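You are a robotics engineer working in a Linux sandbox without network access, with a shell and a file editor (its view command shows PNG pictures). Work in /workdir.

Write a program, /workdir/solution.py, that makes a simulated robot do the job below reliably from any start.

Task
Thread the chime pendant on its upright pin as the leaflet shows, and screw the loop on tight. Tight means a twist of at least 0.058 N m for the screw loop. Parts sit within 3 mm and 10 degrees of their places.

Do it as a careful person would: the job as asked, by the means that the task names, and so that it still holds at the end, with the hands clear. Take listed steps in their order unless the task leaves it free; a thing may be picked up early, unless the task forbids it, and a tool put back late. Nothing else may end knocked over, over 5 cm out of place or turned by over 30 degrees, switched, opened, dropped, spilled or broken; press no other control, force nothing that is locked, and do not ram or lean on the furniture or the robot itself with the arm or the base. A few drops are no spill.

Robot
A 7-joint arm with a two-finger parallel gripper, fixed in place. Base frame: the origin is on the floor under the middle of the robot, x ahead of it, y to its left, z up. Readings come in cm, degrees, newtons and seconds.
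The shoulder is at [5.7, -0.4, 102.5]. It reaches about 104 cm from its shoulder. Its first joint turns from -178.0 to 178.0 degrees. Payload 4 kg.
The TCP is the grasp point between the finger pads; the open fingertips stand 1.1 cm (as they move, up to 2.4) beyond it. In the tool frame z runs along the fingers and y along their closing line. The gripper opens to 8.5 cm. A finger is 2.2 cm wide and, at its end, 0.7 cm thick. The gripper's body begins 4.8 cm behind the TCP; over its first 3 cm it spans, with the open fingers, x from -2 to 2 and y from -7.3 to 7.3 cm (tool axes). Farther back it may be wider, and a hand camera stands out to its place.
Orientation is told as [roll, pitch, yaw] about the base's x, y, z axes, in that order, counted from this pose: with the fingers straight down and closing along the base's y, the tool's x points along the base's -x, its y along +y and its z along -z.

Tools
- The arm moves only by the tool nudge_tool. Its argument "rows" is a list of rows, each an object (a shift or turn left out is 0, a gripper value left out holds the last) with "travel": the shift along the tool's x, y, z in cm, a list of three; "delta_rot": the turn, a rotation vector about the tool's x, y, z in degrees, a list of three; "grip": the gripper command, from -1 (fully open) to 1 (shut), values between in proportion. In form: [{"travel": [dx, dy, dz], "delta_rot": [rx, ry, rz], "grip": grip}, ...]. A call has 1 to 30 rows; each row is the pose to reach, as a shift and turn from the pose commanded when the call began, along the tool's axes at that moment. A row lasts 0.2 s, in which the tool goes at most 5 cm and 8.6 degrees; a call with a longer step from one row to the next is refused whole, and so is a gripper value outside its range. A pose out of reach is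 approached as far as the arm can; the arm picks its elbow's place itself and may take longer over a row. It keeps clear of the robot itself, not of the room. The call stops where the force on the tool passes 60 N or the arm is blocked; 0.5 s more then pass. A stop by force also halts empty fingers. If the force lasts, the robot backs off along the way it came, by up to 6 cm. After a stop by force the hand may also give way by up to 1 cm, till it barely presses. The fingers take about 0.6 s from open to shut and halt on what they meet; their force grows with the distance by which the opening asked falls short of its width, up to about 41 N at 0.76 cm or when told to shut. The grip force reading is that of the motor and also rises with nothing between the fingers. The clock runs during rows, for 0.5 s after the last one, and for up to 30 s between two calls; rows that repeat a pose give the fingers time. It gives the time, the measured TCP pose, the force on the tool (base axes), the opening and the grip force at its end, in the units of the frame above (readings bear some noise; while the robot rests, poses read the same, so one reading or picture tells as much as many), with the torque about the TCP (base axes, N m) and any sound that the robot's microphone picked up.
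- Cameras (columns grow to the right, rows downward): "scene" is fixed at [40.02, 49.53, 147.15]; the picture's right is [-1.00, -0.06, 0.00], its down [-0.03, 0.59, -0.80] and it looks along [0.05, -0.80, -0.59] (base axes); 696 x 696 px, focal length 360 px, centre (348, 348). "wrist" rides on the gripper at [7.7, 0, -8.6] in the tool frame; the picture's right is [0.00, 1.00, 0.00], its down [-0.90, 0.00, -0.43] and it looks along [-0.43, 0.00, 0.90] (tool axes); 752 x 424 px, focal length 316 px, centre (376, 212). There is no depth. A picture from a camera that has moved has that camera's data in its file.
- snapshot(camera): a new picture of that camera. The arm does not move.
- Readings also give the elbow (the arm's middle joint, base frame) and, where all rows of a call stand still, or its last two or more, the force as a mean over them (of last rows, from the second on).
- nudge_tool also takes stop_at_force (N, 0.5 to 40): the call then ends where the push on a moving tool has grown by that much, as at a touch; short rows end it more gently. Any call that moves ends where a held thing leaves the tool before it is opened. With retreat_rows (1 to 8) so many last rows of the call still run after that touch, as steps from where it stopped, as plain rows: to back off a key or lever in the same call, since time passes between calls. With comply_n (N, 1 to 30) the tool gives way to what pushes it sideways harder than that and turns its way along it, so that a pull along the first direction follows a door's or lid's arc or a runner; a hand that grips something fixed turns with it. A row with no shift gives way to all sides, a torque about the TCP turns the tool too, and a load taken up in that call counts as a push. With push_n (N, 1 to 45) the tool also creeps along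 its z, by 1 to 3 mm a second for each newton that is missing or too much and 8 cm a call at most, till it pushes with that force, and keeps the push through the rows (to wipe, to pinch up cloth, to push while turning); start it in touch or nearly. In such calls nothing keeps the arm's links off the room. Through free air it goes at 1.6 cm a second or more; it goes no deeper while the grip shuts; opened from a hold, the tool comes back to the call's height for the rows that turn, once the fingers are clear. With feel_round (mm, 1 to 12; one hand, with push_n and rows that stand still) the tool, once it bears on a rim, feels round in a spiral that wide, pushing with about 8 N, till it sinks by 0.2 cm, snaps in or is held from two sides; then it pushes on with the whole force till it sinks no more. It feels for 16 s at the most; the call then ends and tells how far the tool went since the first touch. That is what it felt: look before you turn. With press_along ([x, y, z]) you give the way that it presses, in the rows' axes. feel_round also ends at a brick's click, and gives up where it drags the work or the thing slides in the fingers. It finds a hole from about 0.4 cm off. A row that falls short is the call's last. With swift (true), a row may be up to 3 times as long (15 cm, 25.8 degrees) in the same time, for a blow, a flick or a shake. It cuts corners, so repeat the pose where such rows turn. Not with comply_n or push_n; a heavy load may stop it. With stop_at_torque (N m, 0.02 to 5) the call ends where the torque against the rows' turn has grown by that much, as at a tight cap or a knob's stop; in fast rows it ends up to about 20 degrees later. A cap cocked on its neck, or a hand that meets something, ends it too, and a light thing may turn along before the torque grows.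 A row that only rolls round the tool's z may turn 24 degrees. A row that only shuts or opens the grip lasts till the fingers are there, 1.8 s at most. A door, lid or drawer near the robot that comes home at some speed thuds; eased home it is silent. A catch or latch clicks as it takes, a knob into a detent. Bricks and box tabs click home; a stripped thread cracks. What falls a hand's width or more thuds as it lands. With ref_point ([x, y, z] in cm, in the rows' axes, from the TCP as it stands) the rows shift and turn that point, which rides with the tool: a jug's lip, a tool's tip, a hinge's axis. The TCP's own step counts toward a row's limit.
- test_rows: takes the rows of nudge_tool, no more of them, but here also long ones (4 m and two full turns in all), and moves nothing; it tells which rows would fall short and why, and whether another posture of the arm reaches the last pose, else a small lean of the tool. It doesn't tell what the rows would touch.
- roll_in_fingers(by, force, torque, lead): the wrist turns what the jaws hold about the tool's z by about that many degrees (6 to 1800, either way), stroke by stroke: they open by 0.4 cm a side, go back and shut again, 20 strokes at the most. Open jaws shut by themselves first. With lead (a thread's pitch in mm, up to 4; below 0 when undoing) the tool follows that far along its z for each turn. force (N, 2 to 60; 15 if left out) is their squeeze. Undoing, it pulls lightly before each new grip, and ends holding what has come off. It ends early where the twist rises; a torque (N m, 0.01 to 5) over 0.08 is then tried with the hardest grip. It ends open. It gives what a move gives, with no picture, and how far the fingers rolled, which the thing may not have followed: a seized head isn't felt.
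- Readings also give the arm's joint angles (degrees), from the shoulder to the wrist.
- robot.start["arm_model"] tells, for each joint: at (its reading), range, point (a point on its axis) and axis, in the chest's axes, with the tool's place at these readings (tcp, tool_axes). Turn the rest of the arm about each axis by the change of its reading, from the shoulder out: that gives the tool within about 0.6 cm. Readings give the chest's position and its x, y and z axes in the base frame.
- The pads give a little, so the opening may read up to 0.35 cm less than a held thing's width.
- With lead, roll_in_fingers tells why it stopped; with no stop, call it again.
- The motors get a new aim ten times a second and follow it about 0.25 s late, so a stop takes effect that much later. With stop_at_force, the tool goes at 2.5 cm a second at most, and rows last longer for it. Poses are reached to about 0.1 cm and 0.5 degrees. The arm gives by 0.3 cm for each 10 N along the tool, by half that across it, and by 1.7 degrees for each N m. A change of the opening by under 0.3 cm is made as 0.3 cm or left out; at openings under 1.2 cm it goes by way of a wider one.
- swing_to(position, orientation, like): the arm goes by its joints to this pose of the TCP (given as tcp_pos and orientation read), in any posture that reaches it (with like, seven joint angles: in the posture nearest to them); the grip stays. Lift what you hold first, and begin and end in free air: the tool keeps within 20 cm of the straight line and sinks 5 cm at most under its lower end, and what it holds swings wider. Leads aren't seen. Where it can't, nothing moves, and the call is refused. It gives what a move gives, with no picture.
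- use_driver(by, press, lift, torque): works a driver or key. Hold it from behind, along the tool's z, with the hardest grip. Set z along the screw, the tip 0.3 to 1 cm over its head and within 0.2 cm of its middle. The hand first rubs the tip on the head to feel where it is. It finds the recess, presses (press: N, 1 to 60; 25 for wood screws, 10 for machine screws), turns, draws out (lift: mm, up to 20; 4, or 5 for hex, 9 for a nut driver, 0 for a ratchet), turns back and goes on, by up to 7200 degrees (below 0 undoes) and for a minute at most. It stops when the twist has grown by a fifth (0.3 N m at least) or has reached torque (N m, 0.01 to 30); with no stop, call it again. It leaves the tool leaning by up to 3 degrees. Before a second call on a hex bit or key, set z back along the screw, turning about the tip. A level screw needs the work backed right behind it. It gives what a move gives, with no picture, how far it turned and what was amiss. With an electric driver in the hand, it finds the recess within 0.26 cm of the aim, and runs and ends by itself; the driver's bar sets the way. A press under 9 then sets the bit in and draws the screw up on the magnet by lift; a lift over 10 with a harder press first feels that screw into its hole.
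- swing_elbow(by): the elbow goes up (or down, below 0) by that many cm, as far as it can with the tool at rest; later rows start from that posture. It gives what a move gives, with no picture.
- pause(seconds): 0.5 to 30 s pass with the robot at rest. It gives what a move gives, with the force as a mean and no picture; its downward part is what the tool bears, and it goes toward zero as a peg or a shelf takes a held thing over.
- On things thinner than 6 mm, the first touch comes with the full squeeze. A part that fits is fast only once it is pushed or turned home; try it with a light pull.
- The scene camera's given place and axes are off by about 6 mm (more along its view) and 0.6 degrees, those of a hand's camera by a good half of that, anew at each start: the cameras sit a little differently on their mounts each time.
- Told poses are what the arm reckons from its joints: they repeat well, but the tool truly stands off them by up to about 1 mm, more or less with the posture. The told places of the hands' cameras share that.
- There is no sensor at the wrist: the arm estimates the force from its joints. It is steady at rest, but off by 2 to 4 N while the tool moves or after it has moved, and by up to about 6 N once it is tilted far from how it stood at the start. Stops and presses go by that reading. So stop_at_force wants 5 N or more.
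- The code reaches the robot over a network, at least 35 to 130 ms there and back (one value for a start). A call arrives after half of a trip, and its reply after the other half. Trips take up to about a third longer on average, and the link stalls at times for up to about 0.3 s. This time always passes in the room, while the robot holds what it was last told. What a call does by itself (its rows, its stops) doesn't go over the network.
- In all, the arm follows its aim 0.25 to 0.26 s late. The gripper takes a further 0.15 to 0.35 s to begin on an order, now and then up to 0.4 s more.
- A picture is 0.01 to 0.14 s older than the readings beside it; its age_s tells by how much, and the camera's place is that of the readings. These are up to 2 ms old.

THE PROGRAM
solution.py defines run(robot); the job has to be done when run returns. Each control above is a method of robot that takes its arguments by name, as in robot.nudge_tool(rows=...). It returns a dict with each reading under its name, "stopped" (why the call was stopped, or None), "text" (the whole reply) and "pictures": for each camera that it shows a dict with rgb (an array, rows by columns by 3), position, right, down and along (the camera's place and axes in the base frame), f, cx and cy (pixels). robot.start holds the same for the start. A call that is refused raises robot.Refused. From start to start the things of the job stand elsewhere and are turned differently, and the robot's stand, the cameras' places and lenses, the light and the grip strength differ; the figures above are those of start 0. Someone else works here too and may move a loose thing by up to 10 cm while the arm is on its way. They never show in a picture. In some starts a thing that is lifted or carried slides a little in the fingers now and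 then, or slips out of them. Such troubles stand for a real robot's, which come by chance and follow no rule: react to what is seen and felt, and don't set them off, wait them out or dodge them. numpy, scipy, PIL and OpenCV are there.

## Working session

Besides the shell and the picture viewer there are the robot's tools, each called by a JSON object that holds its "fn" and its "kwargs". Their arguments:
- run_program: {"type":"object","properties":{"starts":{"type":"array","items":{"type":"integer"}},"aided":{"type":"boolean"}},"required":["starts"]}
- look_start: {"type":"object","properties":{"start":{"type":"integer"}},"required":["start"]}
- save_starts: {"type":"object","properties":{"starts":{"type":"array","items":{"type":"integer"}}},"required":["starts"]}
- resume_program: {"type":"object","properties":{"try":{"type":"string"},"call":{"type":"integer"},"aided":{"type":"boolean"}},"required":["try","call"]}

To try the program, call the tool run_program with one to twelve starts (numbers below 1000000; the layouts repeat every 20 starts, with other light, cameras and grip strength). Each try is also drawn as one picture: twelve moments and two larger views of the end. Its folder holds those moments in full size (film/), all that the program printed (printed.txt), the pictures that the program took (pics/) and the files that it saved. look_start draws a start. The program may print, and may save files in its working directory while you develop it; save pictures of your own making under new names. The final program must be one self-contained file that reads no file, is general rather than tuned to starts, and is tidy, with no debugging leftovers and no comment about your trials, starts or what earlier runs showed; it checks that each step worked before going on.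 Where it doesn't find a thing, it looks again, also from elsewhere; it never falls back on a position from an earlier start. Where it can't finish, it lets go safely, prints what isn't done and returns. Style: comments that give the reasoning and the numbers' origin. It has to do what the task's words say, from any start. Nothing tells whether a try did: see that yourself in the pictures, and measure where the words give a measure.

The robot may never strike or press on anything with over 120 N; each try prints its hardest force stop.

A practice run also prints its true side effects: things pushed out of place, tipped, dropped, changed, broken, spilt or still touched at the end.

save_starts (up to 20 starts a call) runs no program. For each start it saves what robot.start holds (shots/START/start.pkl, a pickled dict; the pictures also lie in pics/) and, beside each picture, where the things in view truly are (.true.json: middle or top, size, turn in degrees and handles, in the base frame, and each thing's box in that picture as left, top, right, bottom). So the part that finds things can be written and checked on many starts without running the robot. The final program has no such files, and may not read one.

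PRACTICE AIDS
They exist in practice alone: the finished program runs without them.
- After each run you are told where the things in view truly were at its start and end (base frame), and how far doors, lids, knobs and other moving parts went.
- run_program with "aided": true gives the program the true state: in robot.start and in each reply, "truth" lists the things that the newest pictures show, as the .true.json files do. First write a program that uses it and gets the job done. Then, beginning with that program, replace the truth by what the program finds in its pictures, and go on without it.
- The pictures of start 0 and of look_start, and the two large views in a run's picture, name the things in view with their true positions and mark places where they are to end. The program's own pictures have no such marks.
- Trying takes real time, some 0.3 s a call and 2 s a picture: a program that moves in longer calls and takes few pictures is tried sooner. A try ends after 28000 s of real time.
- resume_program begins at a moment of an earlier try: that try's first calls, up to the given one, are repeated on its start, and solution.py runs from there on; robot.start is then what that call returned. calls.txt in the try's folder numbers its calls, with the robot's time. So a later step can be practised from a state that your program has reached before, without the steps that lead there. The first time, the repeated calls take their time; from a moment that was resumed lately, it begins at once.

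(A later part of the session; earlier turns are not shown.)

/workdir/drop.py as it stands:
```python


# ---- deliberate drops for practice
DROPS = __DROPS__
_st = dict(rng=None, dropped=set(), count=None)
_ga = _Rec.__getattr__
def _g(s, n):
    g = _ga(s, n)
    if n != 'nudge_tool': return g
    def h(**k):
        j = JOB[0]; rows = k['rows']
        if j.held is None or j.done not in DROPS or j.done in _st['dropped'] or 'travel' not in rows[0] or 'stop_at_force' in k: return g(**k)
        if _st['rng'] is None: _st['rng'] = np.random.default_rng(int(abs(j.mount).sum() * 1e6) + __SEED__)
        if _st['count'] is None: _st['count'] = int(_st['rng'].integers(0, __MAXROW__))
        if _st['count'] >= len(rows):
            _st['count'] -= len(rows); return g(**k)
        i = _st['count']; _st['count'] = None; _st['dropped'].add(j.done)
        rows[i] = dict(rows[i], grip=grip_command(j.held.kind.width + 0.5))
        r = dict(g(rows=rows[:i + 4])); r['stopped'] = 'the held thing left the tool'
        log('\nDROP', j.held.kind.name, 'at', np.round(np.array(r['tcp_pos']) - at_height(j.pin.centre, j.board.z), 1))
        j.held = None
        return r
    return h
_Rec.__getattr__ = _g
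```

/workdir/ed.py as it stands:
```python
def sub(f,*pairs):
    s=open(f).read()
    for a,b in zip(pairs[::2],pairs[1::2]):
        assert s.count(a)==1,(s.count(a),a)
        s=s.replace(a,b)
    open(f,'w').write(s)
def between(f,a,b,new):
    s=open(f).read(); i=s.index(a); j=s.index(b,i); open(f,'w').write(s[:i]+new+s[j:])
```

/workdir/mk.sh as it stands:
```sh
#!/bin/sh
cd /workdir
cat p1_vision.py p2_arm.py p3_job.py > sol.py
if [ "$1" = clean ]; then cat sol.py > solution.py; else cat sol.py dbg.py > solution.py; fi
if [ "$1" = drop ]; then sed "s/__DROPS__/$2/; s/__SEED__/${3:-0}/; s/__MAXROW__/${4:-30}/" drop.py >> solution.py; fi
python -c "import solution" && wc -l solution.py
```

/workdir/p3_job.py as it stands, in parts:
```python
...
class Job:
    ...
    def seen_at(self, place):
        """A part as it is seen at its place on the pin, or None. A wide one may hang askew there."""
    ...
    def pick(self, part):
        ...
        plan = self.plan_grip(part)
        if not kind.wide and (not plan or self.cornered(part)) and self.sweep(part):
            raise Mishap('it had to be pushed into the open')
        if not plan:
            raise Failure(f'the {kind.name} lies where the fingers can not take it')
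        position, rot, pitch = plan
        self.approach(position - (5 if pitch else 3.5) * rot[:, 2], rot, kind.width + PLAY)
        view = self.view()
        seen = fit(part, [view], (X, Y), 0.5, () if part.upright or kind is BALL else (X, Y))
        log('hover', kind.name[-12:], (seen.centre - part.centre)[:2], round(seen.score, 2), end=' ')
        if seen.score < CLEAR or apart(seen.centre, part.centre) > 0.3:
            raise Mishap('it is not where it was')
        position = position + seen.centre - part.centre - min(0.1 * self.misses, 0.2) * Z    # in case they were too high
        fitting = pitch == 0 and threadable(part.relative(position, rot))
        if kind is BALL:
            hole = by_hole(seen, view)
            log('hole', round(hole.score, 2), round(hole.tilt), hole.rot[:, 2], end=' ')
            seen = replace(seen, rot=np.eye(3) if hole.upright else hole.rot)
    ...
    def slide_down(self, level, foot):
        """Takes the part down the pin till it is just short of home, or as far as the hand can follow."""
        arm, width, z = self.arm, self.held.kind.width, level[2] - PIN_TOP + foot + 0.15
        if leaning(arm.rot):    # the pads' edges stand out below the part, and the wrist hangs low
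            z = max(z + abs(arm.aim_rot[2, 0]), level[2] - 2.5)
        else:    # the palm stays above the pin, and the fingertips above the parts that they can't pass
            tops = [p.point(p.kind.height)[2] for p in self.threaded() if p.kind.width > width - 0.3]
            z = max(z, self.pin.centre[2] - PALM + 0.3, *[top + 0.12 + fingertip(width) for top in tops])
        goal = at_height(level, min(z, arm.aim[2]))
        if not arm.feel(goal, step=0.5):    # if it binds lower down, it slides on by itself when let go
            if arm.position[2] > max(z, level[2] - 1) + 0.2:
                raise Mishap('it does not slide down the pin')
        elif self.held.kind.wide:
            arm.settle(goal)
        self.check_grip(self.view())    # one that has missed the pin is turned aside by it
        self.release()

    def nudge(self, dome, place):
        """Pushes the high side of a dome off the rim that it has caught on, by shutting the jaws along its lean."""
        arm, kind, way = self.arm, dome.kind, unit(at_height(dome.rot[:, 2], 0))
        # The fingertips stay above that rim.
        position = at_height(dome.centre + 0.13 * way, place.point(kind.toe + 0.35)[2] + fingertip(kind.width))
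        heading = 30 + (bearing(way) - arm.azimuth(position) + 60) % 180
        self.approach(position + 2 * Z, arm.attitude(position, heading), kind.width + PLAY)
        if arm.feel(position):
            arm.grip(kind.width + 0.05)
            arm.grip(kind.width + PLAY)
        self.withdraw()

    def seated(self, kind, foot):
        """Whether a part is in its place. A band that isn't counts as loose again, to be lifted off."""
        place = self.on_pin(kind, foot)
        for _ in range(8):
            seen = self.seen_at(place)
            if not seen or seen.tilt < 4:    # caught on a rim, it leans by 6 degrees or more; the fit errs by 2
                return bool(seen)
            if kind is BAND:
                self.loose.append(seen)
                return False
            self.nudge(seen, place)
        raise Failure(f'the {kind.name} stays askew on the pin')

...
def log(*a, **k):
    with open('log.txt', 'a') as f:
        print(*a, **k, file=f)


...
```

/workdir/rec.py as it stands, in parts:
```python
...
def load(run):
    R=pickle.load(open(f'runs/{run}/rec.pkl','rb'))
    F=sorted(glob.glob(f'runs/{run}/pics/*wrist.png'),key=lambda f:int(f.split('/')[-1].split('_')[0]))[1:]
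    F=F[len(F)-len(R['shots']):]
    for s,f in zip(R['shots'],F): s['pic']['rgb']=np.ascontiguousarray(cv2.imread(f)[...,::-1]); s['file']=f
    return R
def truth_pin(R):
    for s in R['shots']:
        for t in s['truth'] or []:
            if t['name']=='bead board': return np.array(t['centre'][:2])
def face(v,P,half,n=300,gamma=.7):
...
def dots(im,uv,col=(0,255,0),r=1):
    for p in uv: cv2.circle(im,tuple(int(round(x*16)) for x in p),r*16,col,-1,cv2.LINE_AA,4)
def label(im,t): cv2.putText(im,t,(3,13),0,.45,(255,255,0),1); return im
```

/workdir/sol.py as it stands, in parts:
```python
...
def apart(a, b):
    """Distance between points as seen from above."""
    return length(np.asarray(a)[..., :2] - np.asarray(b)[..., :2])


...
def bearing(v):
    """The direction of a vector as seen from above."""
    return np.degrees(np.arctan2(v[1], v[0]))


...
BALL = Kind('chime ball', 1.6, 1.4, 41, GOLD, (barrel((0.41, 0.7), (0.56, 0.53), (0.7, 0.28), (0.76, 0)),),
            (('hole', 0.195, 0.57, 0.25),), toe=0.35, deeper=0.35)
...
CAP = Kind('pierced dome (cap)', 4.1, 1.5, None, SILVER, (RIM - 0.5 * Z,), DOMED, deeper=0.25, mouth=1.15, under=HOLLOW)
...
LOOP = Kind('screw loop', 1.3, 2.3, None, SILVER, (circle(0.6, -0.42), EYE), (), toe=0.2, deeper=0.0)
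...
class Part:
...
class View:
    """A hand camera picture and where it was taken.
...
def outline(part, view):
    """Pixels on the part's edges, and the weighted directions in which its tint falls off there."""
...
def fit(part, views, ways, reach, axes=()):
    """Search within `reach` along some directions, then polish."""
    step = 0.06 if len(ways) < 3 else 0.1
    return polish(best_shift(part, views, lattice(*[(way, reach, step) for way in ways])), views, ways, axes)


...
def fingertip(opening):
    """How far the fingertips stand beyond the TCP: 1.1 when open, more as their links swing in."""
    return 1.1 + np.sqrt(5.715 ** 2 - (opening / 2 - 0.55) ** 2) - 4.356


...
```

```bash
cd /workdir && cat > e5.py <<'EOF'
from ed import *
sub('p3_job.py',
"""        seen = fit(part, [view], (X, Y), 0.5, () if part.upright or kind is BALL else (X, Y))
""",
"""        axes = (X, Y) if not part.upright and kind is not BALL else (Z,) if kind is LOOP else ()
        seen = fit(part, [view], (X, Y), 0.2 if kind is LOOP else 0.5, axes)    # a faint outline strays more easily
""")
EOF
python e5.py; ./mk.sh; cat > u24.py <<'EOF'
from rec import *
from sol import *
import sys
run=sys.argv[1]; R=load(run); V=lambda s:View(s['pic'],R['mount'],R['drift'],R['board'][2]); ims=[]
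pin=truth_pin(R); c=np.array([*pin,97.0])
for s in R['shots']:
    if s['step']==5 and 'seen_at' in s['name']:
        v=V(s); p=fit(Part(CAP,c+[0,0,.05],np.eye(3)),[v],(X,Y),.2,(X,Y))
        im,to=face(v,c,3,320); dots(im,to(outline(p,v)[0]))
        T=[(t['name'][:4],np.array(t['centre'])-c) for t in s['truth'] if apart(t['centre'],c)<1 and 95<t['centre'][2]<98 and 'pin' not in t['name']]
        print(s['call'],round(p.tilt),round(bearing(p.rot[:,2])),T); ims.append(label(im,f"{s['call']} {p.tilt:.0f} {bearing(p.rot[:,2]):.0f}"))
for i,(n,w,k,r) in enumerate(R['calls']):
    if 'nudge<' in w and ('grip' in w or 'feel' in w): print(i+1,w[:22],r['tcp_pos'],r['orientation'][2],r['width'],r['grip_force'],r['force'],[np.array(t['centre'])-c for t in r.get('truth') or [] if t['name']=='pierced dome' and t['centre'][2]>96.5])
rows=[np.hstack(ims[i:i+4]+[ims[0]*0]*(4-len(ims[i:i+4]))) for i in range(0,len(ims),4)]
cv2.imwrite('view/cap.png',np.vstack(rows)[...,::-1])
EOF
python u24.py 038_start59
```

```text
1454 solution.py
175 14 -11 [('pier', array([ 0. ,  0. , -1.7])), ('chim', array([-0.1,  0. , -1.3])), ('gilt', array([ 0. ,  0. , -0.8])), ('pier', array([-0.1,  0.1,  0.1]))]
182 14 -7 [('pier', array([ 0.1,  0. , -1.7])), ('chim', array([ 0. ,  0. , -1.3])), ('gilt', array([ 0.1,  0. , -0.8])), ('pier', array([0. , 0. , 0.2]))]
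190 9 -14 [('pier', array([ 0.1,  0. , -1.7])), ('chim', array([ 0. ,  0. , -1.3])), ('gilt', array([ 0.1,  0. , -0.8])), ('pier', array([0. , 0. , 0.2]))]
197 10 -19 [('pier', array([ 0.1,  0. , -1.7])), ('chim', array([ 0. ,  0. , -1.3])), ('gilt', array([ 0.1,  0. , -0.8])), ('pier', array([0. , 0. , 0.2]))]
204 10 -19 [('pier', array([ 0.1,  0. , -1.7])), ('chim', array([-0.1,  0. , -1.3])), ('gilt', array([ 0.1,  0. , -0.8])), ('pier', array([0. , 0. , 0.2]))]
212 9 -15 [('pier', array([ 0.1,  0. , -1.7])), ('chim', array([ 0. ,  0. , -1.3])), ('gilt', array([ 0.2,  0. , -0.8])), ('pier', array([0.1, 0. , 0.2]))]
220 3 63 [('pier', array([ 0.1,  0. , -1.7])), ('chim', array([ 0. ,  0. , -1.3])), ('gilt', array([ 0.2,  0. , -0.8])), ('pier', array([0.1, 0. , 0. ]))]
178 move<_m<feel<nudge<sea [60.45, -9.91, 98.9] 76.3 5.29 0.0 [1.3, 0.9, 0.6] [array([-0.1,  0.1,  0.1])]
179 grip<nudge<seated<add [60.45, -9.91, 98.91] 75.8 4.21 0.1 [2.3, 0.3, -0.6] [array([0. , 0. , 0.1])]
180 grip<nudge<seated<add [60.45, -9.91, 98.91] 75.8 5.29 0.1 [2.3, 0.4, -0.7] [array([0. , 0. , 0.2])]
186 move<_m<feel<nudge<sea [60.54, -9.99, 98.95] 80.7 5.29 0.0 [0.1, -1.0, -0.5] [array([0. , 0. , 0.2])]
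187 grip<nudge<seated<add [60.54, -9.99, 98.95] 80.7 4.21 0.3 [0.7, -0.8, -0.5] [array([0.1, 0. , 0.2])]
188 grip<nudge<seated<add [60.54, -9.99, 98.95] 80.7 5.29 0.1 [0.7, -0.8, -0.2] [array([0. , 0. , 0.2])]
193 move<_m<feel<nudge<sea [60.54, -9.93, 98.91] 72.9 5.29 0.0 [2.2, -0.2, -0.7] [array([0. , 0. , 0.2])]
194 grip<nudge<seated<add [60.54, -9.92, 98.92] 72.9 4.21 0.0 [2.3, -0.5, -0.9] [array([0.1, 0. , 0.1])]
195 grip<nudge<seated<add [60.54, -9.92, 98.92] 72.9 5.29 0.1 [2.4, -0.2, -0.8] [array([0. , 0. , 0.2])]
200 move<_m<feel<nudge<sea [60.54, -9.98, 98.94] 68.8 5.29 0.1 [0.8, 1.1, -0.4] [array([0. , 0. , 0.2])]
201 grip<nudge<seated<add [60.54, -9.97, 98.95] 68.8 4.21 0.1 [0.7, 1.0, -0.6] [array([0.1, 0. , 0.1])]
202 grip<nudge<seated<add [60.54, -9.97, 98.94] 68.8 5.29 0.0 [0.6, 1.1, -0.6] [array([0. , 0. , 0.2])]
208 move<_m<feel<nudge<sea [60.56, -10.0, 98.96] 68.3 5.29 0.0 [0.6, 0.1, 0.8] [array([0. , 0. , 0.2])]
209 grip<nudge<seated<add [60.56, -10.0, 98.97] 68.3 4.21 0.1 [0.4, 0.1, 0.7] [array([0.1, 0. , 0.1])]
210 grip<nudge<seated<add [60.56, -10.01, 98.97] 68.3 5.29 0.0 [0.6, -0.1, 0.8] [array([0.1, 0. , 0.2])]
216 move<_m<feel<nudge<sea [60.68, -9.94, 98.91] 73.6 5.29 0.0 [2.5, -1.0, 0.8] [array([0.1, 0. , 0.2])]
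217 grip<nudge<seated<add [60.68, -9.94, 98.92] 73.6 4.21 0.0 [2.9, -1.4, 0.8] [array([0.1, 0. , 0. ])]
218 grip<nudge<seated<add [60.68, -9.94, 98.92] 73.6 5.29 0.0 [2.6, -1.4, 0.6] [array([0.1, 0. , 0. ])]
```

View /workdir/view/cap.png

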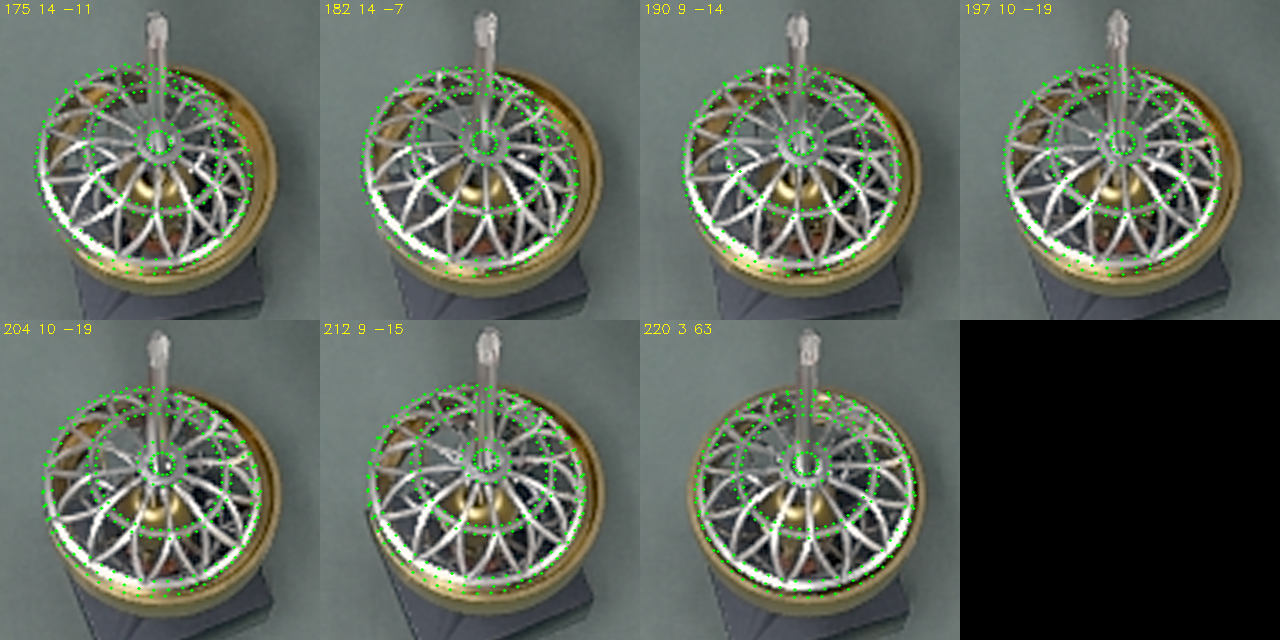

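```bash
cd /workdir && cat > e6.py <<'EOF'
from ed import *
sub('p3_job.py',
"def nudge(self, dome, place):","def nudge(self, dome, place, push):",
"dome.centre + 0.13 * way","dome.centre + push * way",
"        for _ in range(8):\n            seen = self.seen_at(place)","        for push in np.linspace(0.13, 0.33, 10):    # the rim below has play and may go along at first\n            seen = self.seen_at(place)",
"self.nudge(seen, place)","self.nudge(seen, place, push)",
"top + 0.12 + fingertip(width)","top + 0.08 + fingertip(width)")
EOF
python e6.py; ./mk.sh
```

```text
1454 solution.py
```

{"fn": "run_program", "kwargs": {"starts": [110,111,112,113,114,115,116,117,118,119]}}

```text
start 110: the program ran to its end; ended at 810 s after 459 calls; force stops 0; side effects: none; picture: runs/039_start110/film.png
truly, at the start (base frame, cm): fluted spacer middle [45.0, -3.0, 92.1], turned -90.0 degrees; pierced dome middle [54.5, 15.0, 92.6], turned -90.0 degrees; chime ball middle [45.0, 23.5, 92.6], turned -90.0 degrees; gilt band middle [54.5, 23.5, 92.3], turned -90.0 degrees; pierced dome middle [54.5, -5.0, 92.6], turned -90.0 degrees; fluted spacer middle [45.0, -8.2, 92.1], turned -90.0 degrees; turquoise bead middle [50.9, -13.5, 92.4], turned -90.0 degrees; lapis bead middle [45.0, 18.2, 92.3], turned -90.0 degrees; fluted spacer middle [45.0, -13.5, 92.1], turned -90.0 degrees; screw loop middle [44.3, 5.0, 93.0], turned -90.0 degrees; bead board middle [50.5, 5.0, 91.4], turned -90.0 degrees
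truly, at the end (base frame, cm): carnelian bead middle [50.5, 5.0, 93.6], turned -22.0 degrees; fluted spacer middle [50.6, 5.0, 100.4], turned -19.0 degrees; pierced dome middle [50.5, 5.0, 95.3], turned -31.0 degrees; chime ball middle [50.5, 5.0, 95.7], turned -49.0 degrees; gilt band middle [50.6, 5.0, 96.2], turned -39.0 degrees; pierced dome middle [50.6, 5.0, 97.0], turned -7.0 degrees; fluted spacer middle [50.5, 5.0, 98.0], turned -3.0 degrees; turquoise bead middle [50.6, 5.0, 98.8], turned 8.0 degrees; lapis bead middle [50.6, 5.0, 99.7], turned -49.0 degrees; carnelian bead middle [50.6, 5.0, 101.1], turned -23.0 degrees; screw loop middle [50.5, 5.0, 102.7], turned 40.0 degrees; bead board middle [50.5, 5.0, 91.4], turned -90.0 degrees; pendant leaflet middle [69.5, 5.8, 102.0], turned -90.0 degrees; binding wire spool middle [71.0, -17.5, 92.5], turned -90.0 degrees; medium doming die middle [71.0, 32.0, 92.6], turned -90.0 degrees; hand file middle [78.0, -27.5, 91.1], turned -86.0 degrees
truly, parts that move: sweeps drawer slides from 0 (shut) to 260 (open) mm: 0 at the start, 0 to 0 on the way, 0 at the end
Step 8, turquoise bead: it moved in the fingers.
The pendant is threaded and its loop is tight.

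start 111: the program ran to its end; ended at 797 s after 428 calls; force stops 0; side effects: none; picture: runs/039_start111/film.png
truly, at the start (base frame, cm): fluted spacer middle [50.0, -3.0, 92.1], turned -90.0 degrees; pierced dome middle [59.5, 15.0, 92.6], turned -90.0 degrees; chime ball middle [50.0, 23.5, 92.6], turned -90.0 degrees; gilt band middle [59.5, 23.5, 92.3], turned -90.0 degrees; pierced dome middle [59.5, -5.0, 92.6], turned -90.0 degrees; fluted spacer middle [50.0, -8.2, 92.1], turned -90.0 degrees; turquoise bead middle [55.9, -13.5, 92.4], turned -90.0 degrees; lapis bead middle [50.0, 18.2, 92.3], turned -90.0 degrees; fluted spacer middle [50.0, -13.5, 92.1], turned -90.0 degrees; screw loop middle [49.3, 5.0, 93.0], turned -90.0 degrees; pendant pin middle [55.5, 5.0, 96.8], turned -90.0 degrees; bead board middle [55.5, 5.0, 91.4], turned -90.0 degrees
truly, at the end (base frame, cm): fluted spacer middle [55.5, 5.0, 94.3], turned -1.0 degrees; pierced dome middle [55.5, 5.0, 95.3], turned -30.0 degrees; chime ball middle [55.5, 5.0, 95.7], turned -44.0 degrees; gilt band middle [55.5, 5.0, 96.2], turned -47.0 degrees; pierced dome middle [55.5, 5.0, 97.0], turned -7.0 degrees; fluted spacer middle [55.5, 5.0, 98.0], turned -4.0 degrees; turquoise bead middle [55.5, 5.0, 98.8], turned -3.0 degrees; lapis bead middle [55.5, 5.0, 99.7], turned -40.0 degrees; fluted spacer middle [55.5, 5.0, 100.4], turned -7.0 degrees; carnelian bead middle [55.5, 5.0, 101.1], turned -15.0 degrees; screw loop middle [55.5, 5.0, 102.7], turned 57.0 degrees; bead board middle [55.5, 5.0, 91.4], turned -90.0 degrees; pendant leaflet middle [74.5, 5.8, 102.0], turned -90.0 degrees; binding wire spool middle [76.0, -17.5, 92.5], turned -90.0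 degrees; medium doming die middle [76.0, 32.0, 92.6], turned -90.0 degrees; silver ring middle [74.3, -26.3, 90.6], turned -90.0 degrees
Step 5, gilt band: it slipped out of the fingers.
The pendant is threaded and its loop is tight.

start 112: the program ran to its end; ended at 709 s after 399 calls; force stops 0; side effects: none; picture: runs/039_start112/film.png
truly, at the start (base frame, cm): carnelian bead middle [50.0, 3.0, 92.3], turned -90.0 degrees; fluted spacer middle [50.0, -13.0, 92.1], turned -90.0 degrees; pierced dome middle [59.5, 5.0, 92.6], turned -90.0 degrees; chime ball middle [50.0, 13.5, 92.6], turned -90.0 degrees; gilt band middle [59.5, 13.5, 92.3], turned -90.0 degrees; pierced dome middle [59.5, -15.0, 92.6], turned -90.0 degrees; fluted spacer middle [50.0, -18.2, 92.1], turned -90.0 degrees; turquoise bead middle [55.9, -23.5, 92.4], turned -90.0 degrees; lapis bead middle [50.0, 8.2, 92.3], turned -90.0 degrees; fluted spacer middle [50.0, -23.5, 92.1], turned -90.0 degrees; carnelian bead middle [61.7, -23.5, 92.3], turned -90.0 degrees; screw loop middle [49.3, -5.0, 93.0], turned -90.0 degrees; pendant pin middle [55.5, -5.0, 96.8], turned -90.0 degrees
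truly, at the end (base frame, cm): fluted spacer middle [55.6, -5.0, 94.3], turned -15.0 degrees; pierced dome middle [55.6, -5.0, 95.3], turned -30.0 degrees; chime ball middle [55.5, -5.0, 95.7], turned -38.0 degrees; gilt band middle [55.6, -5.1, 96.2], turned -40.0 degrees; pierced dome middle [55.6, -5.1, 97.0], turned -11.0 degrees; fluted spacer middle [55.5, -5.1, 98.0], turned -6.0 degrees; turquoise bead middle [55.5, -5.1, 98.8], turned -2.0 degrees; lapis bead middle [55.5, -5.1, 99.7], turned -47.0 degrees; fluted spacer middle [55.5, -5.1, 100.4], turned -6.0 degrees; carnelian bead middle [55.5, -5.1, 101.1], turned -15.0 degrees; screw loop middle [55.5, -5.0, 102.7], turned 45.0 degrees; bead board middle [55.5, -5.0, 91.4], turned -90.0 degrees; pendant leaflet middle [74.5, -4.2, 102.0], turned -90.0 degrees; binding wire spool middle [76.0, -27.5, 92.5], turned -90.0 degrees; medium doming die middle [76.0, 22.0, 92.6], turned -90.0 degrees; silver ring middle [74.3, -36.3, 90.6], turned -90.0 degrees
The pendant is threaded and its loop is tight.

start 113: the program ran to its end; ended at 719 s after 395 calls; force stops 0; side effects: none; picture: runs/039_start113/film.png
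truly, at the start (base frame, cm): carnelian bead middle [45.0, -2.0, 92.3], turned -90.0 degrees; fluted spacer middle [45.0, -18.0, 92.1], turned -90.0 degrees; pierced dome middle [54.5, 0.0, 92.6], turned -90.0 degrees; chime ball middle [45.0, 8.5, 92.6], turned -90.0 degrees; gilt band middle [54.5, 8.5, 92.3], turned -90.0 degrees; pierced dome middle [54.5, -20.0, 92.6], turned -90.0 degrees; fluted spacer middle [45.0, -23.2, 92.1], turned -90.0 degrees; turquoise bead middle [50.9, -28.5, 92.4], turned -90.0 degrees; lapis bead middle [45.0, 3.2, 92.3], turned -90.0 degrees; fluted spacer middle [45.0, -28.5, 92.1], turned -90.0 degrees; carnelian bead middle [56.7, -28.5, 92.3], turned -90.0 degrees; screw loop middle [44.3, -10.0, 93.0], turned -90.0 degrees; pendant pin middle [50.5, -10.0, 96.8], turned -90.0 degrees; bead board middle [50.5, -10.0, 91.4], turned -90.0 degrees; pendant leaflet middle [69.5, -9.2, 102.0], turned -90.0 degrees; medium doming die middle [71.0, 17.0, 92.6], turned -90.0 degrees
truly, at the end (base frame, cm): carnelian bead middle [50.5, -10.1, 93.6], turned -25.0 degrees; fluted spacer middle [50.5, -10.1, 94.3], turned -5.0 degrees; pierced dome middle [50.5, -10.0, 95.3], turned -35.0 degrees; chime ball middle [50.5, -10.0, 95.7], turned -48.0 degrees; gilt band middle [50.6, -10.0, 96.2], turned -44.0 degrees; pierced dome middle [50.5, -10.0, 97.0], turned -11.0 degrees; fluted spacer middle [50.5, -10.1, 100.4], turned -15.0 degrees; turquoise bead middle [50.5, -10.1, 98.8], turned -7.0 degrees; lapis bead middle [50.5, -10.0, 99.7], turned -48.0 degrees; fluted spacer middle [50.5, -10.1, 98.0], turned -4.0 degrees; carnelian bead middle [50.5, -10.1, 101.1], turned -16.0 degrees; screw loop middle [50.5, -10.0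, 102.7], turned 85.0 degrees; bead board middle [50.5, -10.0, 91.4], turned -90.0 degrees; pendant leaflet middle [69.5, -9.2, 102.0], turned -90.0 degrees; binding wire spool middle [71.0, -32.5, 92.5], turned -90.0 degrees; silver ring middle [69.3, -41.3, 90.6], turned -90.0 degrees
The pendant is threaded and its loop is tight.

start 114: the program ran to its end; ended at 760 s after 404 calls; force stops 0; side effects: none; picture: runs/039_start114/film.png
truly, at the start (base frame, cm): carnelian bead middle [45.0, 3.0, 92.3], turned -90.0 degrees; fluted spacer middle [45.0, -13.0, 92.1], turned -90.0 degrees; pierced dome middle [54.5, 5.0, 92.6], turned -90.0 degrees; chime ball middle [45.0, 13.5, 92.6], turned -90.0 degrees; gilt band middle [54.5, 13.5, 92.3], turned -90.0 degrees; pierced dome middle [54.5, -15.0, 92.6], turned -90.0 degrees; fluted spacer middle [45.0, -18.2, 92.1], turned -90.0 degrees; turquoise bead middle [50.9, -23.5, 92.4], turned -90.0 degrees; lapis bead middle [45.0, 8.2, 92.3], turned -90.0 degrees; fluted spacer middle [45.0, -23.5, 92.1], turned -90.0 degrees; carnelian bead middle [56.7, -23.5, 92.3], turned -90.0 degrees; screw loop middle [44.3, -5.0, 93.0], turned -90.0 degrees; pendant pin middle [50.5, -5.0, 96.8], turned -90.0 degrees; bead board middle [50.5, -5.0, 91.4], turned -90.0 degrees; pendant leaflet middle [69.5, -4.2, 102.0], turned -90.0 degrees; medium doming die middle [71.0, 22.0, 92.6], turned -90.0 degrees
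truly, at the end (base frame, cm): fluted spacer middle [50.5, -5.1, 94.3], turned -11.0 degrees; pierced dome middle [50.5, -5.0, 95.3], turned -33.0 degrees; chime ball middle [50.5, -5.0, 95.7], turned -33.0 degrees; gilt band middle [50.5, -5.0, 96.2], turned -43.0 degrees; pierced dome middle [50.5, -5.0, 97.0], turned -11.0 degrees; fluted spacer middle [50.5, -5.0, 100.4], turned -14.0 degrees; turquoise bead middle [50.5, -5.0, 98.8], turned -4.0 degrees; lapis bead middle [50.5, -5.0, 99.7], turned -51.0 degrees; fluted spacer middle [50.5, -5.0, 98.0], turned 0.0 degrees; carnelian bead middle [50.5, -5.0, 101.1], turned -18.0 degrees; screw loop middle [50.5, -5.0, 102.7], turned 96.0 degrees; bead board middle [50.5, -5.0, 91.4], turned -90.0 degrees; pendant leaflet middle [69.5, -4.2, 102.0], turned -90.0 degrees; binding wire spool middle [71.0, -27.5, 92.5], turned -90.0 degrees; medium doming die middle [71.0, 22.0, 92.6], turned -90.0 degrees; hand file middle [78.0, -37.5, 91.1], turned -86.0 degrees
truly, parts that move: spark button slides from 0 (shut) to 5 (open) mm: -0 at the start, -0 to -0 on the way, -0 at the end; sweeps drawer slides from 0 (shut) to 260 (open) mm: 0 at the start, 0 to 0 on the way, 0 at the end
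The pendant is threaded and its loop is tight.

start 115: the program ran to its end; ended at 697 s after 394 calls; force stops 0; side effects: none; picture: runs/039_start115/film.png
truly, at the start (base frame, cm): fluted spacer middle [55.0, -18.0, 92.1], turned -90.0 degrees; pierced dome middle [64.5, 0.0, 92.6], turned -90.0 degrees; chime ball middle [55.0, 8.5, 92.6], turned -90.0 degrees; gilt band middle [64.5, 8.5, 92.3], turned -90.0 degrees; pierced dome middle [64.5, -20.0, 92.6], turned -90.0 degrees; fluted spacer middle [55.0, -23.2, 92.1], turned -90.0 degrees; turquoise bead middle [60.9, -28.5, 92.4], turned -90.0 degrees; fluted spacer middle [55.0, -28.5, 92.1], turned -90.0 degrees; carnelian bead middle [66.7, -28.5, 92.3], turned -90.0 degrees; screw loop middle [54.3, -10.0, 93.0], turned -90.0 degrees; pendant pin middle [60.5, -10.0, 96.8], turned -90.0 degrees; bead board middle [60.5, -10.0, 91.4], turned -90.0 degrees
truly, at the end (base frame, cm): fluted spacer middle [60.5, -10.1, 94.3], turned -11.0 degrees; pierced dome middle [60.5, -10.0, 95.3], turned -33.0 degrees; chime ball middle [60.5, -10.0, 95.7], turned -48.0 degrees; gilt band middle [60.5, -10.0, 96.2], turned -39.0 degrees; pierced dome middle [60.5, -10.0, 97.0], turned -13.0 degrees; fluted spacer middle [60.5, -10.0, 98.0], turned -15.0 degrees; turquoise bead middle [60.5, -10.0, 98.8], turned -5.0 degrees; lapis bead middle [60.6, -10.0, 99.7], turned -41.0 degrees; fluted spacer middle [60.6, -10.0, 100.4], turned -11.0 degrees; carnelian bead middle [60.6, -10.0, 101.1], turned -10.0 degrees; screw loop middle [60.5, -10.0, 102.7], turned 38.0 degrees; bead board middle [60.5, -10.0, 91.4], turned -90.0 degrees; pendant leaflet middle [79.5, -9.2, 102.0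], turned -90.0 degrees; binding wire spool middle [81.0, -32.5, 92.5], turned -90.0 degrees; medium doming die middle [81.0, 17.0, 92.6], turned -90.0 degrees; silver ring middle [79.3, -41.3, 90.6], turned -90.0 degrees
truly, parts that move: spark button slides from 0 (shut) to 5 (open) mm: -0 at the start, -0 to -0 on the way, -0 at the end
The pendant is threaded and its loop is tight.

start 116: the program ran to its end; ended at 841 s after 488 calls; force stops 0; side effects: none; picture: runs/039_start116/film.png
truly, at the start (base frame, cm): carnelian bead middle [45.0, -2.0, 92.3], turned -90.0 degrees; fluted spacer middle [45.0, -18.0, 92.1], turned -90.0 degrees; pierced dome middle [54.5, 0.0, 92.6], turned -90.0 degrees; chime ball middle [45.0, 8.5, 92.6], turned -90.0 degrees; gilt band middle [54.5, 8.5, 92.3], turned -90.0 degrees; pierced dome middle [54.5, -20.0, 92.6], turned -90.0 degrees; fluted spacer middle [45.0, -23.2, 92.1], turned -90.0 degrees; turquoise bead middle [50.9, -28.5, 92.4], turned -90.0 degrees; lapis bead middle [45.0, 3.2, 92.3], turned -90.0 degrees; fluted spacer middle [45.0, -28.5, 92.1], turned -90.0 degrees; carnelian bead middle [56.7, -28.5, 92.3], turned -90.0 degrees; screw loop middle [44.3, -10.0, 93.0], turned -90.0 degrees; pendant pin middle [50.5, -10.0, 96.8], turned -90.0 degrees; bead board middle [50.5, -10.0, 91.4], turned -90.0 degrees; pendant leaflet middle [69.5, -9.2, 102.0], turned -90.0 degrees; medium doming die middle [71.0, 17.0, 92.6], turned -90.0 degrees
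truly, at the end (base frame, cm): fluted spacer middle [50.5, -10.1, 98.0], turned -6.0 degrees; pierced dome middle [50.5, -10.1, 95.3], turned -34.0 degrees; chime ball middle [50.5, -10.1, 95.7], turned -48.0 degrees; gilt band middle [50.5, -10.1, 96.2], turned -109.0 degrees; pierced dome middle [50.5, -10.1, 97.0], turned 4.0 degrees; fluted spacer middle [50.5, -10.0, 94.3], turned -2.0 degrees; turquoise bead middle [50.5, -10.1, 98.8], turned -8.0 degrees; lapis bead middle [50.5, -10.1, 99.7], turned -47.0 degrees; fluted spacer middle [50.5, -10.1, 100.4], turned -14.0 degrees; carnelian bead middle [50.4, -10.1, 101.1], turned -18.0 degrees; screw loop middle [50.5, -10.0, 102.7], turned 110.0 degrees; bead board middle [50.5, -10.0, 91.4], turned -90.0 degrees; pendant leaflet middle [69.5, -9.2, 102.0], turned -90.0 degrees; binding wire spool middle [71.0, -32.5, 92.5], turned -90.0 degrees; silver ring middle [69.3, -41.3, 90.6], turned -90.0 degrees; silver ring middle [71.7, -41.3, 90.6], turned -90.0 degrees
Step 5, gilt band: it has to be set down for a better grip.
Step 6, pierced dome (cap): it moved in the fingers.
The pendant is threaded and its loop is tight.

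start 117: the program ran to its end; ended at 783 s after 411 calls; force stops 0; side effects: none; picture: runs/039_start117/film.png
truly, at the start (base frame, cm): carnelian bead middle [45.0, 3.0, 92.3], turned -90.0 degrees; fluted spacer middle [45.0, -13.0, 92.1], turned -90.0 degrees; pierced dome middle [54.5, 5.0, 92.6], turned -90.0 degrees; chime ball middle [45.0, 13.5, 92.6], turned -90.0 degrees; gilt band middle [54.5, 13.5, 92.3], turned -90.0 degrees; pierced dome middle [54.5, -15.0, 92.6], turned -90.0 degrees; fluted spacer middle [45.0, -18.2, 92.1], turned -90.0 degrees; turquoise bead middle [50.9, -23.5, 92.4], turned -90.0 degrees; lapis bead middle [45.0, 8.2, 92.3], turned -90.0 degrees; fluted spacer middle [45.0, -23.5, 92.1], turned -90.0 degrees; carnelian bead middle [56.7, -23.5, 92.3], turned -90.0 degrees; screw loop middle [44.3, -5.0, 93.0], turned -90.0 degrees; pendant pin middle [50.5, -5.0, 96.8], turned -90.0 degrees; bead board middle [50.5, -5.0, 91.4], turned -90.0 degrees; pendant leaflet middle [69.5, -4.2, 102.0], turned -90.0 degrees; medium doming die middle [71.0, 22.0, 92.6], turned -90.0 degrees
truly, at the end (base frame, cm): carnelian bead middle [50.5, -5.0, 101.1], turned -50.0 degrees; fluted spacer middle [50.5, -5.0, 100.4], turned -23.0 degrees; pierced dome middle [50.5, -5.0, 95.3], turned -32.0 degrees; chime ball middle [50.5, -5.0, 95.7], turned -32.0 degrees; gilt band middle [50.5, -4.9, 96.2], turned -43.0 degrees; pierced dome middle [50.5, -5.0, 97.0], turned -12.0 degrees; fluted spacer middle [50.5, -5.0, 98.0], turned -3.0 degrees; turquoise bead middle [50.5, -5.0, 98.8], turned -7.0 degrees; lapis bead middle [50.5, -5.0, 99.7], turned -50.0 degrees; fluted spacer middle [50.5,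 -5.1, 94.3], turned 3.0 degrees; screw loop middle [50.5, -5.0, 102.7], turned 105.0 degrees; bead board middle [50.5, -5.0, 91.4], turned -90.0 degrees; pendant leaflet middle [69.5, -4.2, 102.0], turned -90.0 degrees; binding wire spool middle [71.0, -27.5, 92.5], turned -90.0 degrees; medium doming die middle [71.0, 22.0, 92.6], turned -90.0 degrees; hand file middle [78.0, -37.5, 91.1], turned -86.0 degrees
truly, parts that move: spark button slides from 0 (shut) to 5 (open) mm: -0 at the start, -0 to -0 on the way, -0 at the end; sweeps drawer slides from 0 (shut) to 260 (open) mm: 0 at the start, 0 to 0 on the way, 0 at the end; gas knob turns from 0 (shut) to 90 (open) degrees: 0 at the start, 0 to 0 on the way, 0 at the end
The pendant is threaded and its loop is tight.

start 118: the program ran to its end; ended at 730 s after 402 calls; force stops 0; side effects: none; picture: runs/039_start118/film.png
truly, at the start (base frame, cm): carnelian bead middle [55.0, -2.0, 92.3], turned -90.0 degrees; fluted spacer middle [55.0, -18.0, 92.1], turned -90.0 degrees; pierced dome middle [64.5, 0.0, 92.6], turned -90.0 degrees; chime ball middle [55.0, 8.5, 92.6], turned -90.0 degrees; gilt band middle [64.5, 8.5, 92.3], turned -90.0 degrees; pierced dome middle [64.5, -20.0, 92.6], turned -90.0 degrees; fluted spacer middle [55.0, -23.2, 92.1], turned -90.0 degrees; turquoise bead middle [60.9, -28.5, 92.4], turned -90.0 degrees; lapis bead middle [55.0, 3.2, 92.3], turned -90.0 degrees; fluted spacer middle [55.0, -28.5, 92.1], turned -90.0 degrees; carnelian bead middle [66.7, -28.5, 92.3], turned -90.0 degrees; screw loop middle [54.3, -10.0, 93.0], turned -90.0 degrees; pendant pin middle [60.5, -10.0, 96.8], turned -90.0 degrees; bead board middle [60.5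, -10.0, 91.4], turned -90.0 degrees
truly, at the end (base frame, cm): carnelian bead middle [60.5, -10.1, 93.6], turned -19.0 degrees; fluted spacer middle [60.5, -10.0, 94.3], turned -6.0 degrees; pierced dome middle [60.5, -10.0, 95.3], turned -32.0 degrees; chime ball middle [60.5, -10.0, 95.7], turned -47.0 degrees; gilt band middle [60.6, -10.0, 96.2], turned -39.0 degrees; pierced dome middle [60.5, -10.0, 97.0], turned -13.0 degrees; fluted spacer middle [60.5, -10.0, 98.0], turned -4.0 degrees; turquoise bead middle [60.5, -10.0, 98.8], turned -4.0 degrees; lapis bead middle [60.5, -10.0, 99.7], turned -42.0 degrees; fluted spacer middle [60.5, -10.0, 100.4], turned -7.0 degrees; carnelian bead middle [60.5, -10.0, 101.1], turned -16.0 degrees; screw loop middle [60.5, -10.0, 102.7], turned 49.0 degrees; bead board middle [60.5, -10.0, 91.4], turned -90.0 degrees; pendant leaflet middle [79.5, -9.2, 102.0], turned -90.0 degrees; binding wire spool middle [81.0, -32.5, 92.5], turned -90.0 degrees; silver ring middle [79.3, -41.3, 90.6], turned -90.0 degrees
The pendant is threaded and its loop is tight.

start 119: the program ran to its end; ended at 767 s after 404 calls; force stops 0; side effects: none; picture: runs/039_start119/film.png
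truly, at the start (base frame, cm): fluted spacer middle [55.0, -18.0, 92.1], turned -90.0 degrees; pierced dome middle [64.5, 0.0, 92.6], turned -90.0 degrees; chime ball middle [55.0, 8.5, 92.6], turned -90.0 degrees; gilt band middle [64.5, 8.5, 92.3], turned -90.0 degrees; pierced dome middle [64.5, -20.0, 92.6], turned -90.0 degrees; fluted spacer middle [55.0, -23.2, 92.1], turned -90.0 degrees; turquoise bead middle [60.9, -28.5, 92.4], turned -90.0 degrees; lapis bead middle [55.0, 3.2, 92.3], turned -90.0 degrees; fluted spacer middle [55.0, -28.5, 92.1], turned -90.0 degrees; carnelian bead middle [66.7, -28.5, 92.3], turned -90.0 degrees; screw loop middle [54.3, -10.0, 93.0], turned -90.0 degrees; pendant pin middle [60.5, -10.0, 96.8], turned -90.0 degrees
truly, at the end (base frame, cm): carnelian bead middle [60.5, -10.1, 93.6], turned -25.0 degrees; fluted spacer middle [60.5, -10.0, 94.3], turned -10.0 degrees; pierced dome middle [60.5, -10.0, 95.3], turned -32.0 degrees; chime ball middle [60.5, -10.0, 95.7], turned -43.0 degrees; gilt band middle [60.5, -10.0, 96.2], turned -39.0 degrees; pierced dome middle [60.6, -10.0, 97.0], turned -13.0 degrees; fluted spacer middle [60.5, -10.0, 98.0], turned -6.0 degrees; turquoise bead middle [60.5, -10.0, 98.8], turned -9.0 degrees; lapis bead middle [60.6, -10.0, 99.7], turned -41.0 degrees; fluted spacer middle [60.6, -10.0, 100.4], turned -10.0 degrees; carnelian bead middle [60.6, -10.0, 101.1], turned -15.0 degrees; screw loop middle [60.5, -10.0, 102.7], turned 53.0 degrees; bead board middle [60.5, -10.0, 91.4], turned -90.0 degrees; pendant leaflet middle [79.5, -9.2, 102.0], turned -90.0 degrees; binding wire spool middle [81.0, -32.5, 92.5], turned -90.0 degrees; medium doming die middle [81.0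, 17.0, 92.6], turned -90.0 degrees
The pendant is threaded and its loop is tight.
```

```bash
cd /workdir && cat > sm.py <<'EOF'
import sys,re,glob,numpy as np
for f in sorted(glob.glob(f'runs/{sys.argv[1]}_*/log.txt')):
    t=open(f).read(); print('==',f[5:-8], 'slides',[x for x in re.findall(r'slide (-?\d\.\d\d)',t) if abs(float(x))>.075],'sunk',re.findall(r'SUNK (\S+)',t),
      'tilts',[x for x in re.findall(r'seat \[[^\]]*\] (\d+) ',t) if int(x)>2],'seatmin',min([float(x) for x in re.findall(r'seat \[[^\]]*\] \d+ (\S+)',t)] or [9]),
      'seatz',max([abs(float(x.split()[-1])) for x in re.findall(r'seat \[([^\]]*)\]',t)] or [9]),
      'loop',re.findall(r'screw loop (\[[^\]]*\] \S+)',t),'tw',[x[:-1] for x in re.findall(r'twist (-?\d\.\d+)',t)][-4:], 'stops',len(re.findall(r'  stop',t))-1)
    L=t.split('\n')
    for i,l in enumerate(L):
        if l.startswith('MISHAP'): print('    ',re.sub(r'\s+',' ',' '.join(L[max(0,i-2):i])[-230:]),'=>',l[7:])
EOF
python sm.py 039
```

```text
== 039_start110 slides ['-0.14'] sunk [] tilts [] seatmin 1.11 seatz 0.22 loop ['[0.18 0.11] 1.05'] tw ['-0.09', '0.08', '0.01', '0.12'] stops 0
     lide -0.02 slide -0.04 seat [ 0. 0. -0.06] 0 1.35 True plan 0.3 20 0 0.0 -0.3 hover rquoise bead [0.03 0.02] 1.62 grip [ 0.02 -0.01 1.72] 1.23 1.49 19 slide -0.02 pitch 0 tip [ 0.02 -0.04 0. ] 1.22 slide -0.02 slide -0.14  => 216 it moved in the fingers
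== 039_start111 slides ['0.08', '0.08', '0.08', '0.08'] sunk [] tilts [] seatmin 1.04 seatz 0.39 loop ['[-0.08 -0.03] 0.93'] tw ['0.09', '0.08', '0.11', '0.16'] stops 1
      0.3 20 0 0.0 -0.2 hover gilt band [0.02 0. ] 2.38 grip [ 0.04 -0.01 1.62] 2.1 4.52 18 stop 136 move<_m<travel<thread<add [55.49, 12.06, 97.87] [0.8, 0.3, -0.2] 4.2 stopped in row 8: the held thing left the tool; the commande  => 136 it slipped out of the fingers
== 039_start112 slides [] sunk [] tilts [] seatmin 1.22 seatz 0.23 loop ['[-0.11  0.02] 0.89'] tw ['0.16', '0.03', '0.19', '0.19'] stops 0
== 039_start113 slides [] sunk [] tilts [] seatmin 1.04 seatz 0.37 loop ['[-0.05 -0.  ] 1.33'] tw ['0.05', '0.09', '0.16', '0.12'] stops 0
== 039_start114 slides [] sunk [] tilts [] seatmin 1.01 seatz 0.16 loop ['[-0.06 -0.04] 1.27'] tw ['0.06', '0.12', '0.10', '0.12'] stops 0
== 039_start115 slides [] sunk [] tilts [] seatmin 1.18 seatz 0.28 loop ['[-0.04 -0.05] 1.24'] tw ['0.12', '0.11', '0.11', '0.14'] stops 0
== 039_start116 slides ['-0.16', '-0.08'] sunk [] tilts ['7'] seatmin 1.03 seatz 0.18 loop ['[-0.15  0.02] 0.8'] tw ['0.07', '0.25', '0.14', '0.25'] stops 0
     0.00 pitch 0 tip [-0. -0.02 0. ] 1.19 slide 0.00 below [-0. -0.07 -6.83] 1.4 slide 0.00 seat [ 0.13 -0.16 0. ] 7 2.23 True plan 0.3 125 -12 0.0 -0.0 hover gilt band [-0.06 0.06] 2.21 grip [-0.11 -0. 1.87] 1.91 4.52 19  => 153 it has to be set down for a better grip
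      tip [-0.02 -0.04 0. ] 1.03 slide 0.00 below [ 0.01 -0.06 -6.9 ] 1.41 slide 0.00 seat [ 0.03 -0.06 0. ] 0 2.29 True plan 0.3 20 0 0.0 -0.25 hover d dome (cap) [0.04 0.05] 1.68 grip [ 0.02 -0.07 1.37] 1.31 4.08 18 slide -0.16  => 219 it moved in the fingers
== 039_start117 slides [] sunk [] tilts ['3'] seatmin 0.85 seatz 0.33 loop ['[-0.1  -0.04] 1.12'] tw ['0.05', '0.08', '0.13', '0.18'] stops 0
== 039_start118 slides ['-0.10'] sunk [] tilts [] seatmin 0.98 seatz 0.25 loop ['[-0.06  0.03] 1.31'] tw ['0.06', '0.07', '0.10', '0.16'] stops 0
== 039_start119 slides ['-0.08'] sunk [] tilts [] seatmin 1.0 seatz 0.23 loop ['[-0.04 -0.02] 1.17'] tw ['0.00', '0.10', '0.07', '0.21'] stops 0
```

```bash
cd /workdir && for f in runs/0[2-9]*/log.txt; do python - "$f" <<'EOF'
import sys,re
t=open(sys.argv[1]).read()
tw=re.findall(r'twist (-?\d\.\d+) (\S+) (\d)',t)
if tw: print(sys.argv[1][5:-8].ljust(13),' '.join(f'{float(a):5.2f}'+('w' if float(b)>.6 else 'P' if c=='1' else ' ') for a,b,c in tw))
EOF
done; grep -h -B1 'moved in the' runs/0[2-9]*/log.txt | grep -o 'hover [a-z ()]*\|tip.*' | tr '\n' ' ' | sed 's/hover/\n/g' | grep tip | sed 's/tip \[[^]]*\]//' | cut -c1-120
```

```text
023_start35    0.03   0.03   0.07   0.09   0.19   0.12 
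023_start41   -0.01   0.14   0.11   0.09   0.07   0.12 
023_start44    0.04   0.05   0.07   0.10   0.13   0.14 
023_start45    0.04   0.19   0.09   0.05   0.08   0.04   0.11   0.30 
027_start47    0.03   0.06   0.07   0.07   0.12   0.15 
027_start48   -0.04   0.07   0.19   0.15   0.14   0.20 
030_start100   0.09   0.04   0.02   0.07   0.19   0.20P
030_start101   0.04   0.04   0.08   0.07   0.10   0.15 
030_start102  -0.00   0.05   0.03   0.12   0.12   0.12 
030_start103   0.05   0.05   0.06   0.09   0.08   0.14 
030_start104   0.04   0.08   0.14   0.06   0.11   0.16 
030_start106   0.13  -0.04  -0.01   0.10   0.14   0.14 
030_start107   0.14   0.12   0.09   0.09   0.15   0.14 
030_start108   0.06   0.09   0.07   0.08   0.11   0.13 
030_start109   0.02   0.05   0.05   0.07   0.09   0.01   0.19P
033_start51    0.04   0.03   0.24   0.07   0.09   0.12 
034_start54    0.01   0.03   0.08   0.07   0.13   0.21 
034_start55    0.07   0.09   0.08   0.17   0.17   0.20 
034_start56    0.04   0.05   0.07   0.10   0.18   0.16P
034_start57    0.01   0.02  -0.06   0.06   0.06  -0.07   0.13   0.16 
038_start105   0.03w -0.04w  0.02   0.01   0.02   0.05   0.05   0.07   0.13   0.21 
038_start16    0.04   0.06   0.04   0.14   0.13   0.17 
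038_start54    0.07   0.08   0.12   0.13   0.19   0.28 
038_start57    0.04   0.00   0.01   0.06   0.13   0.25P
038_start58    0.14   0.05  -0.04   0.07   0.04   0.08   0.19 
038_start59    0.02   0.04   0.08   0.09   0.14   0.17 
039_start110   0.02   0.03   0.04   0.06  -0.09   0.09   0.02   0.13 
039_start111   0.02   0.05   0.09   0.09   0.11   0.16 
039_start112   0.13   0.05   0.17   0.04   0.20   0.20 
039_start113   0.03   0.05   0.06   0.10   0.16   0.12 
039_start114   0.07   0.04   0.06   0.13   0.11   0.13 
039_start115   0.03  -0.06   0.12   0.12   0.12   0.14 
039_start116   0.20  -0.01   0.08   0.26   0.15   0.25 
039_start117   0.03   0.04   0.06   0.08   0.14   0.18P
039_start118   0.03   0.04   0.06   0.07   0.10   0.17 
039_start119   0.03   0.04   0.00   0.10   0.07   0.21 
 luted spacer   1.39 slide -0.04 slide -0.12  
 lapis bead   1.07 slide -0.02 slide -0.68  
 rquoise bead   1.19 slide -0.08 slide -0.12  
 lapis bead   1.12 slide 0.00 slide -0.76  
 lapis bead   1.12 slide -0.02 slide -0.70  
 lapis bead   1.14 slide 0.00 slide -0.76  
 lapis bead   1.11 slide -0.02 slide -0.66  
 d dome (cup)   1.28 slide 0.14  
 rquoise bead   1.22 slide -0.02 slide -0.14  
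```

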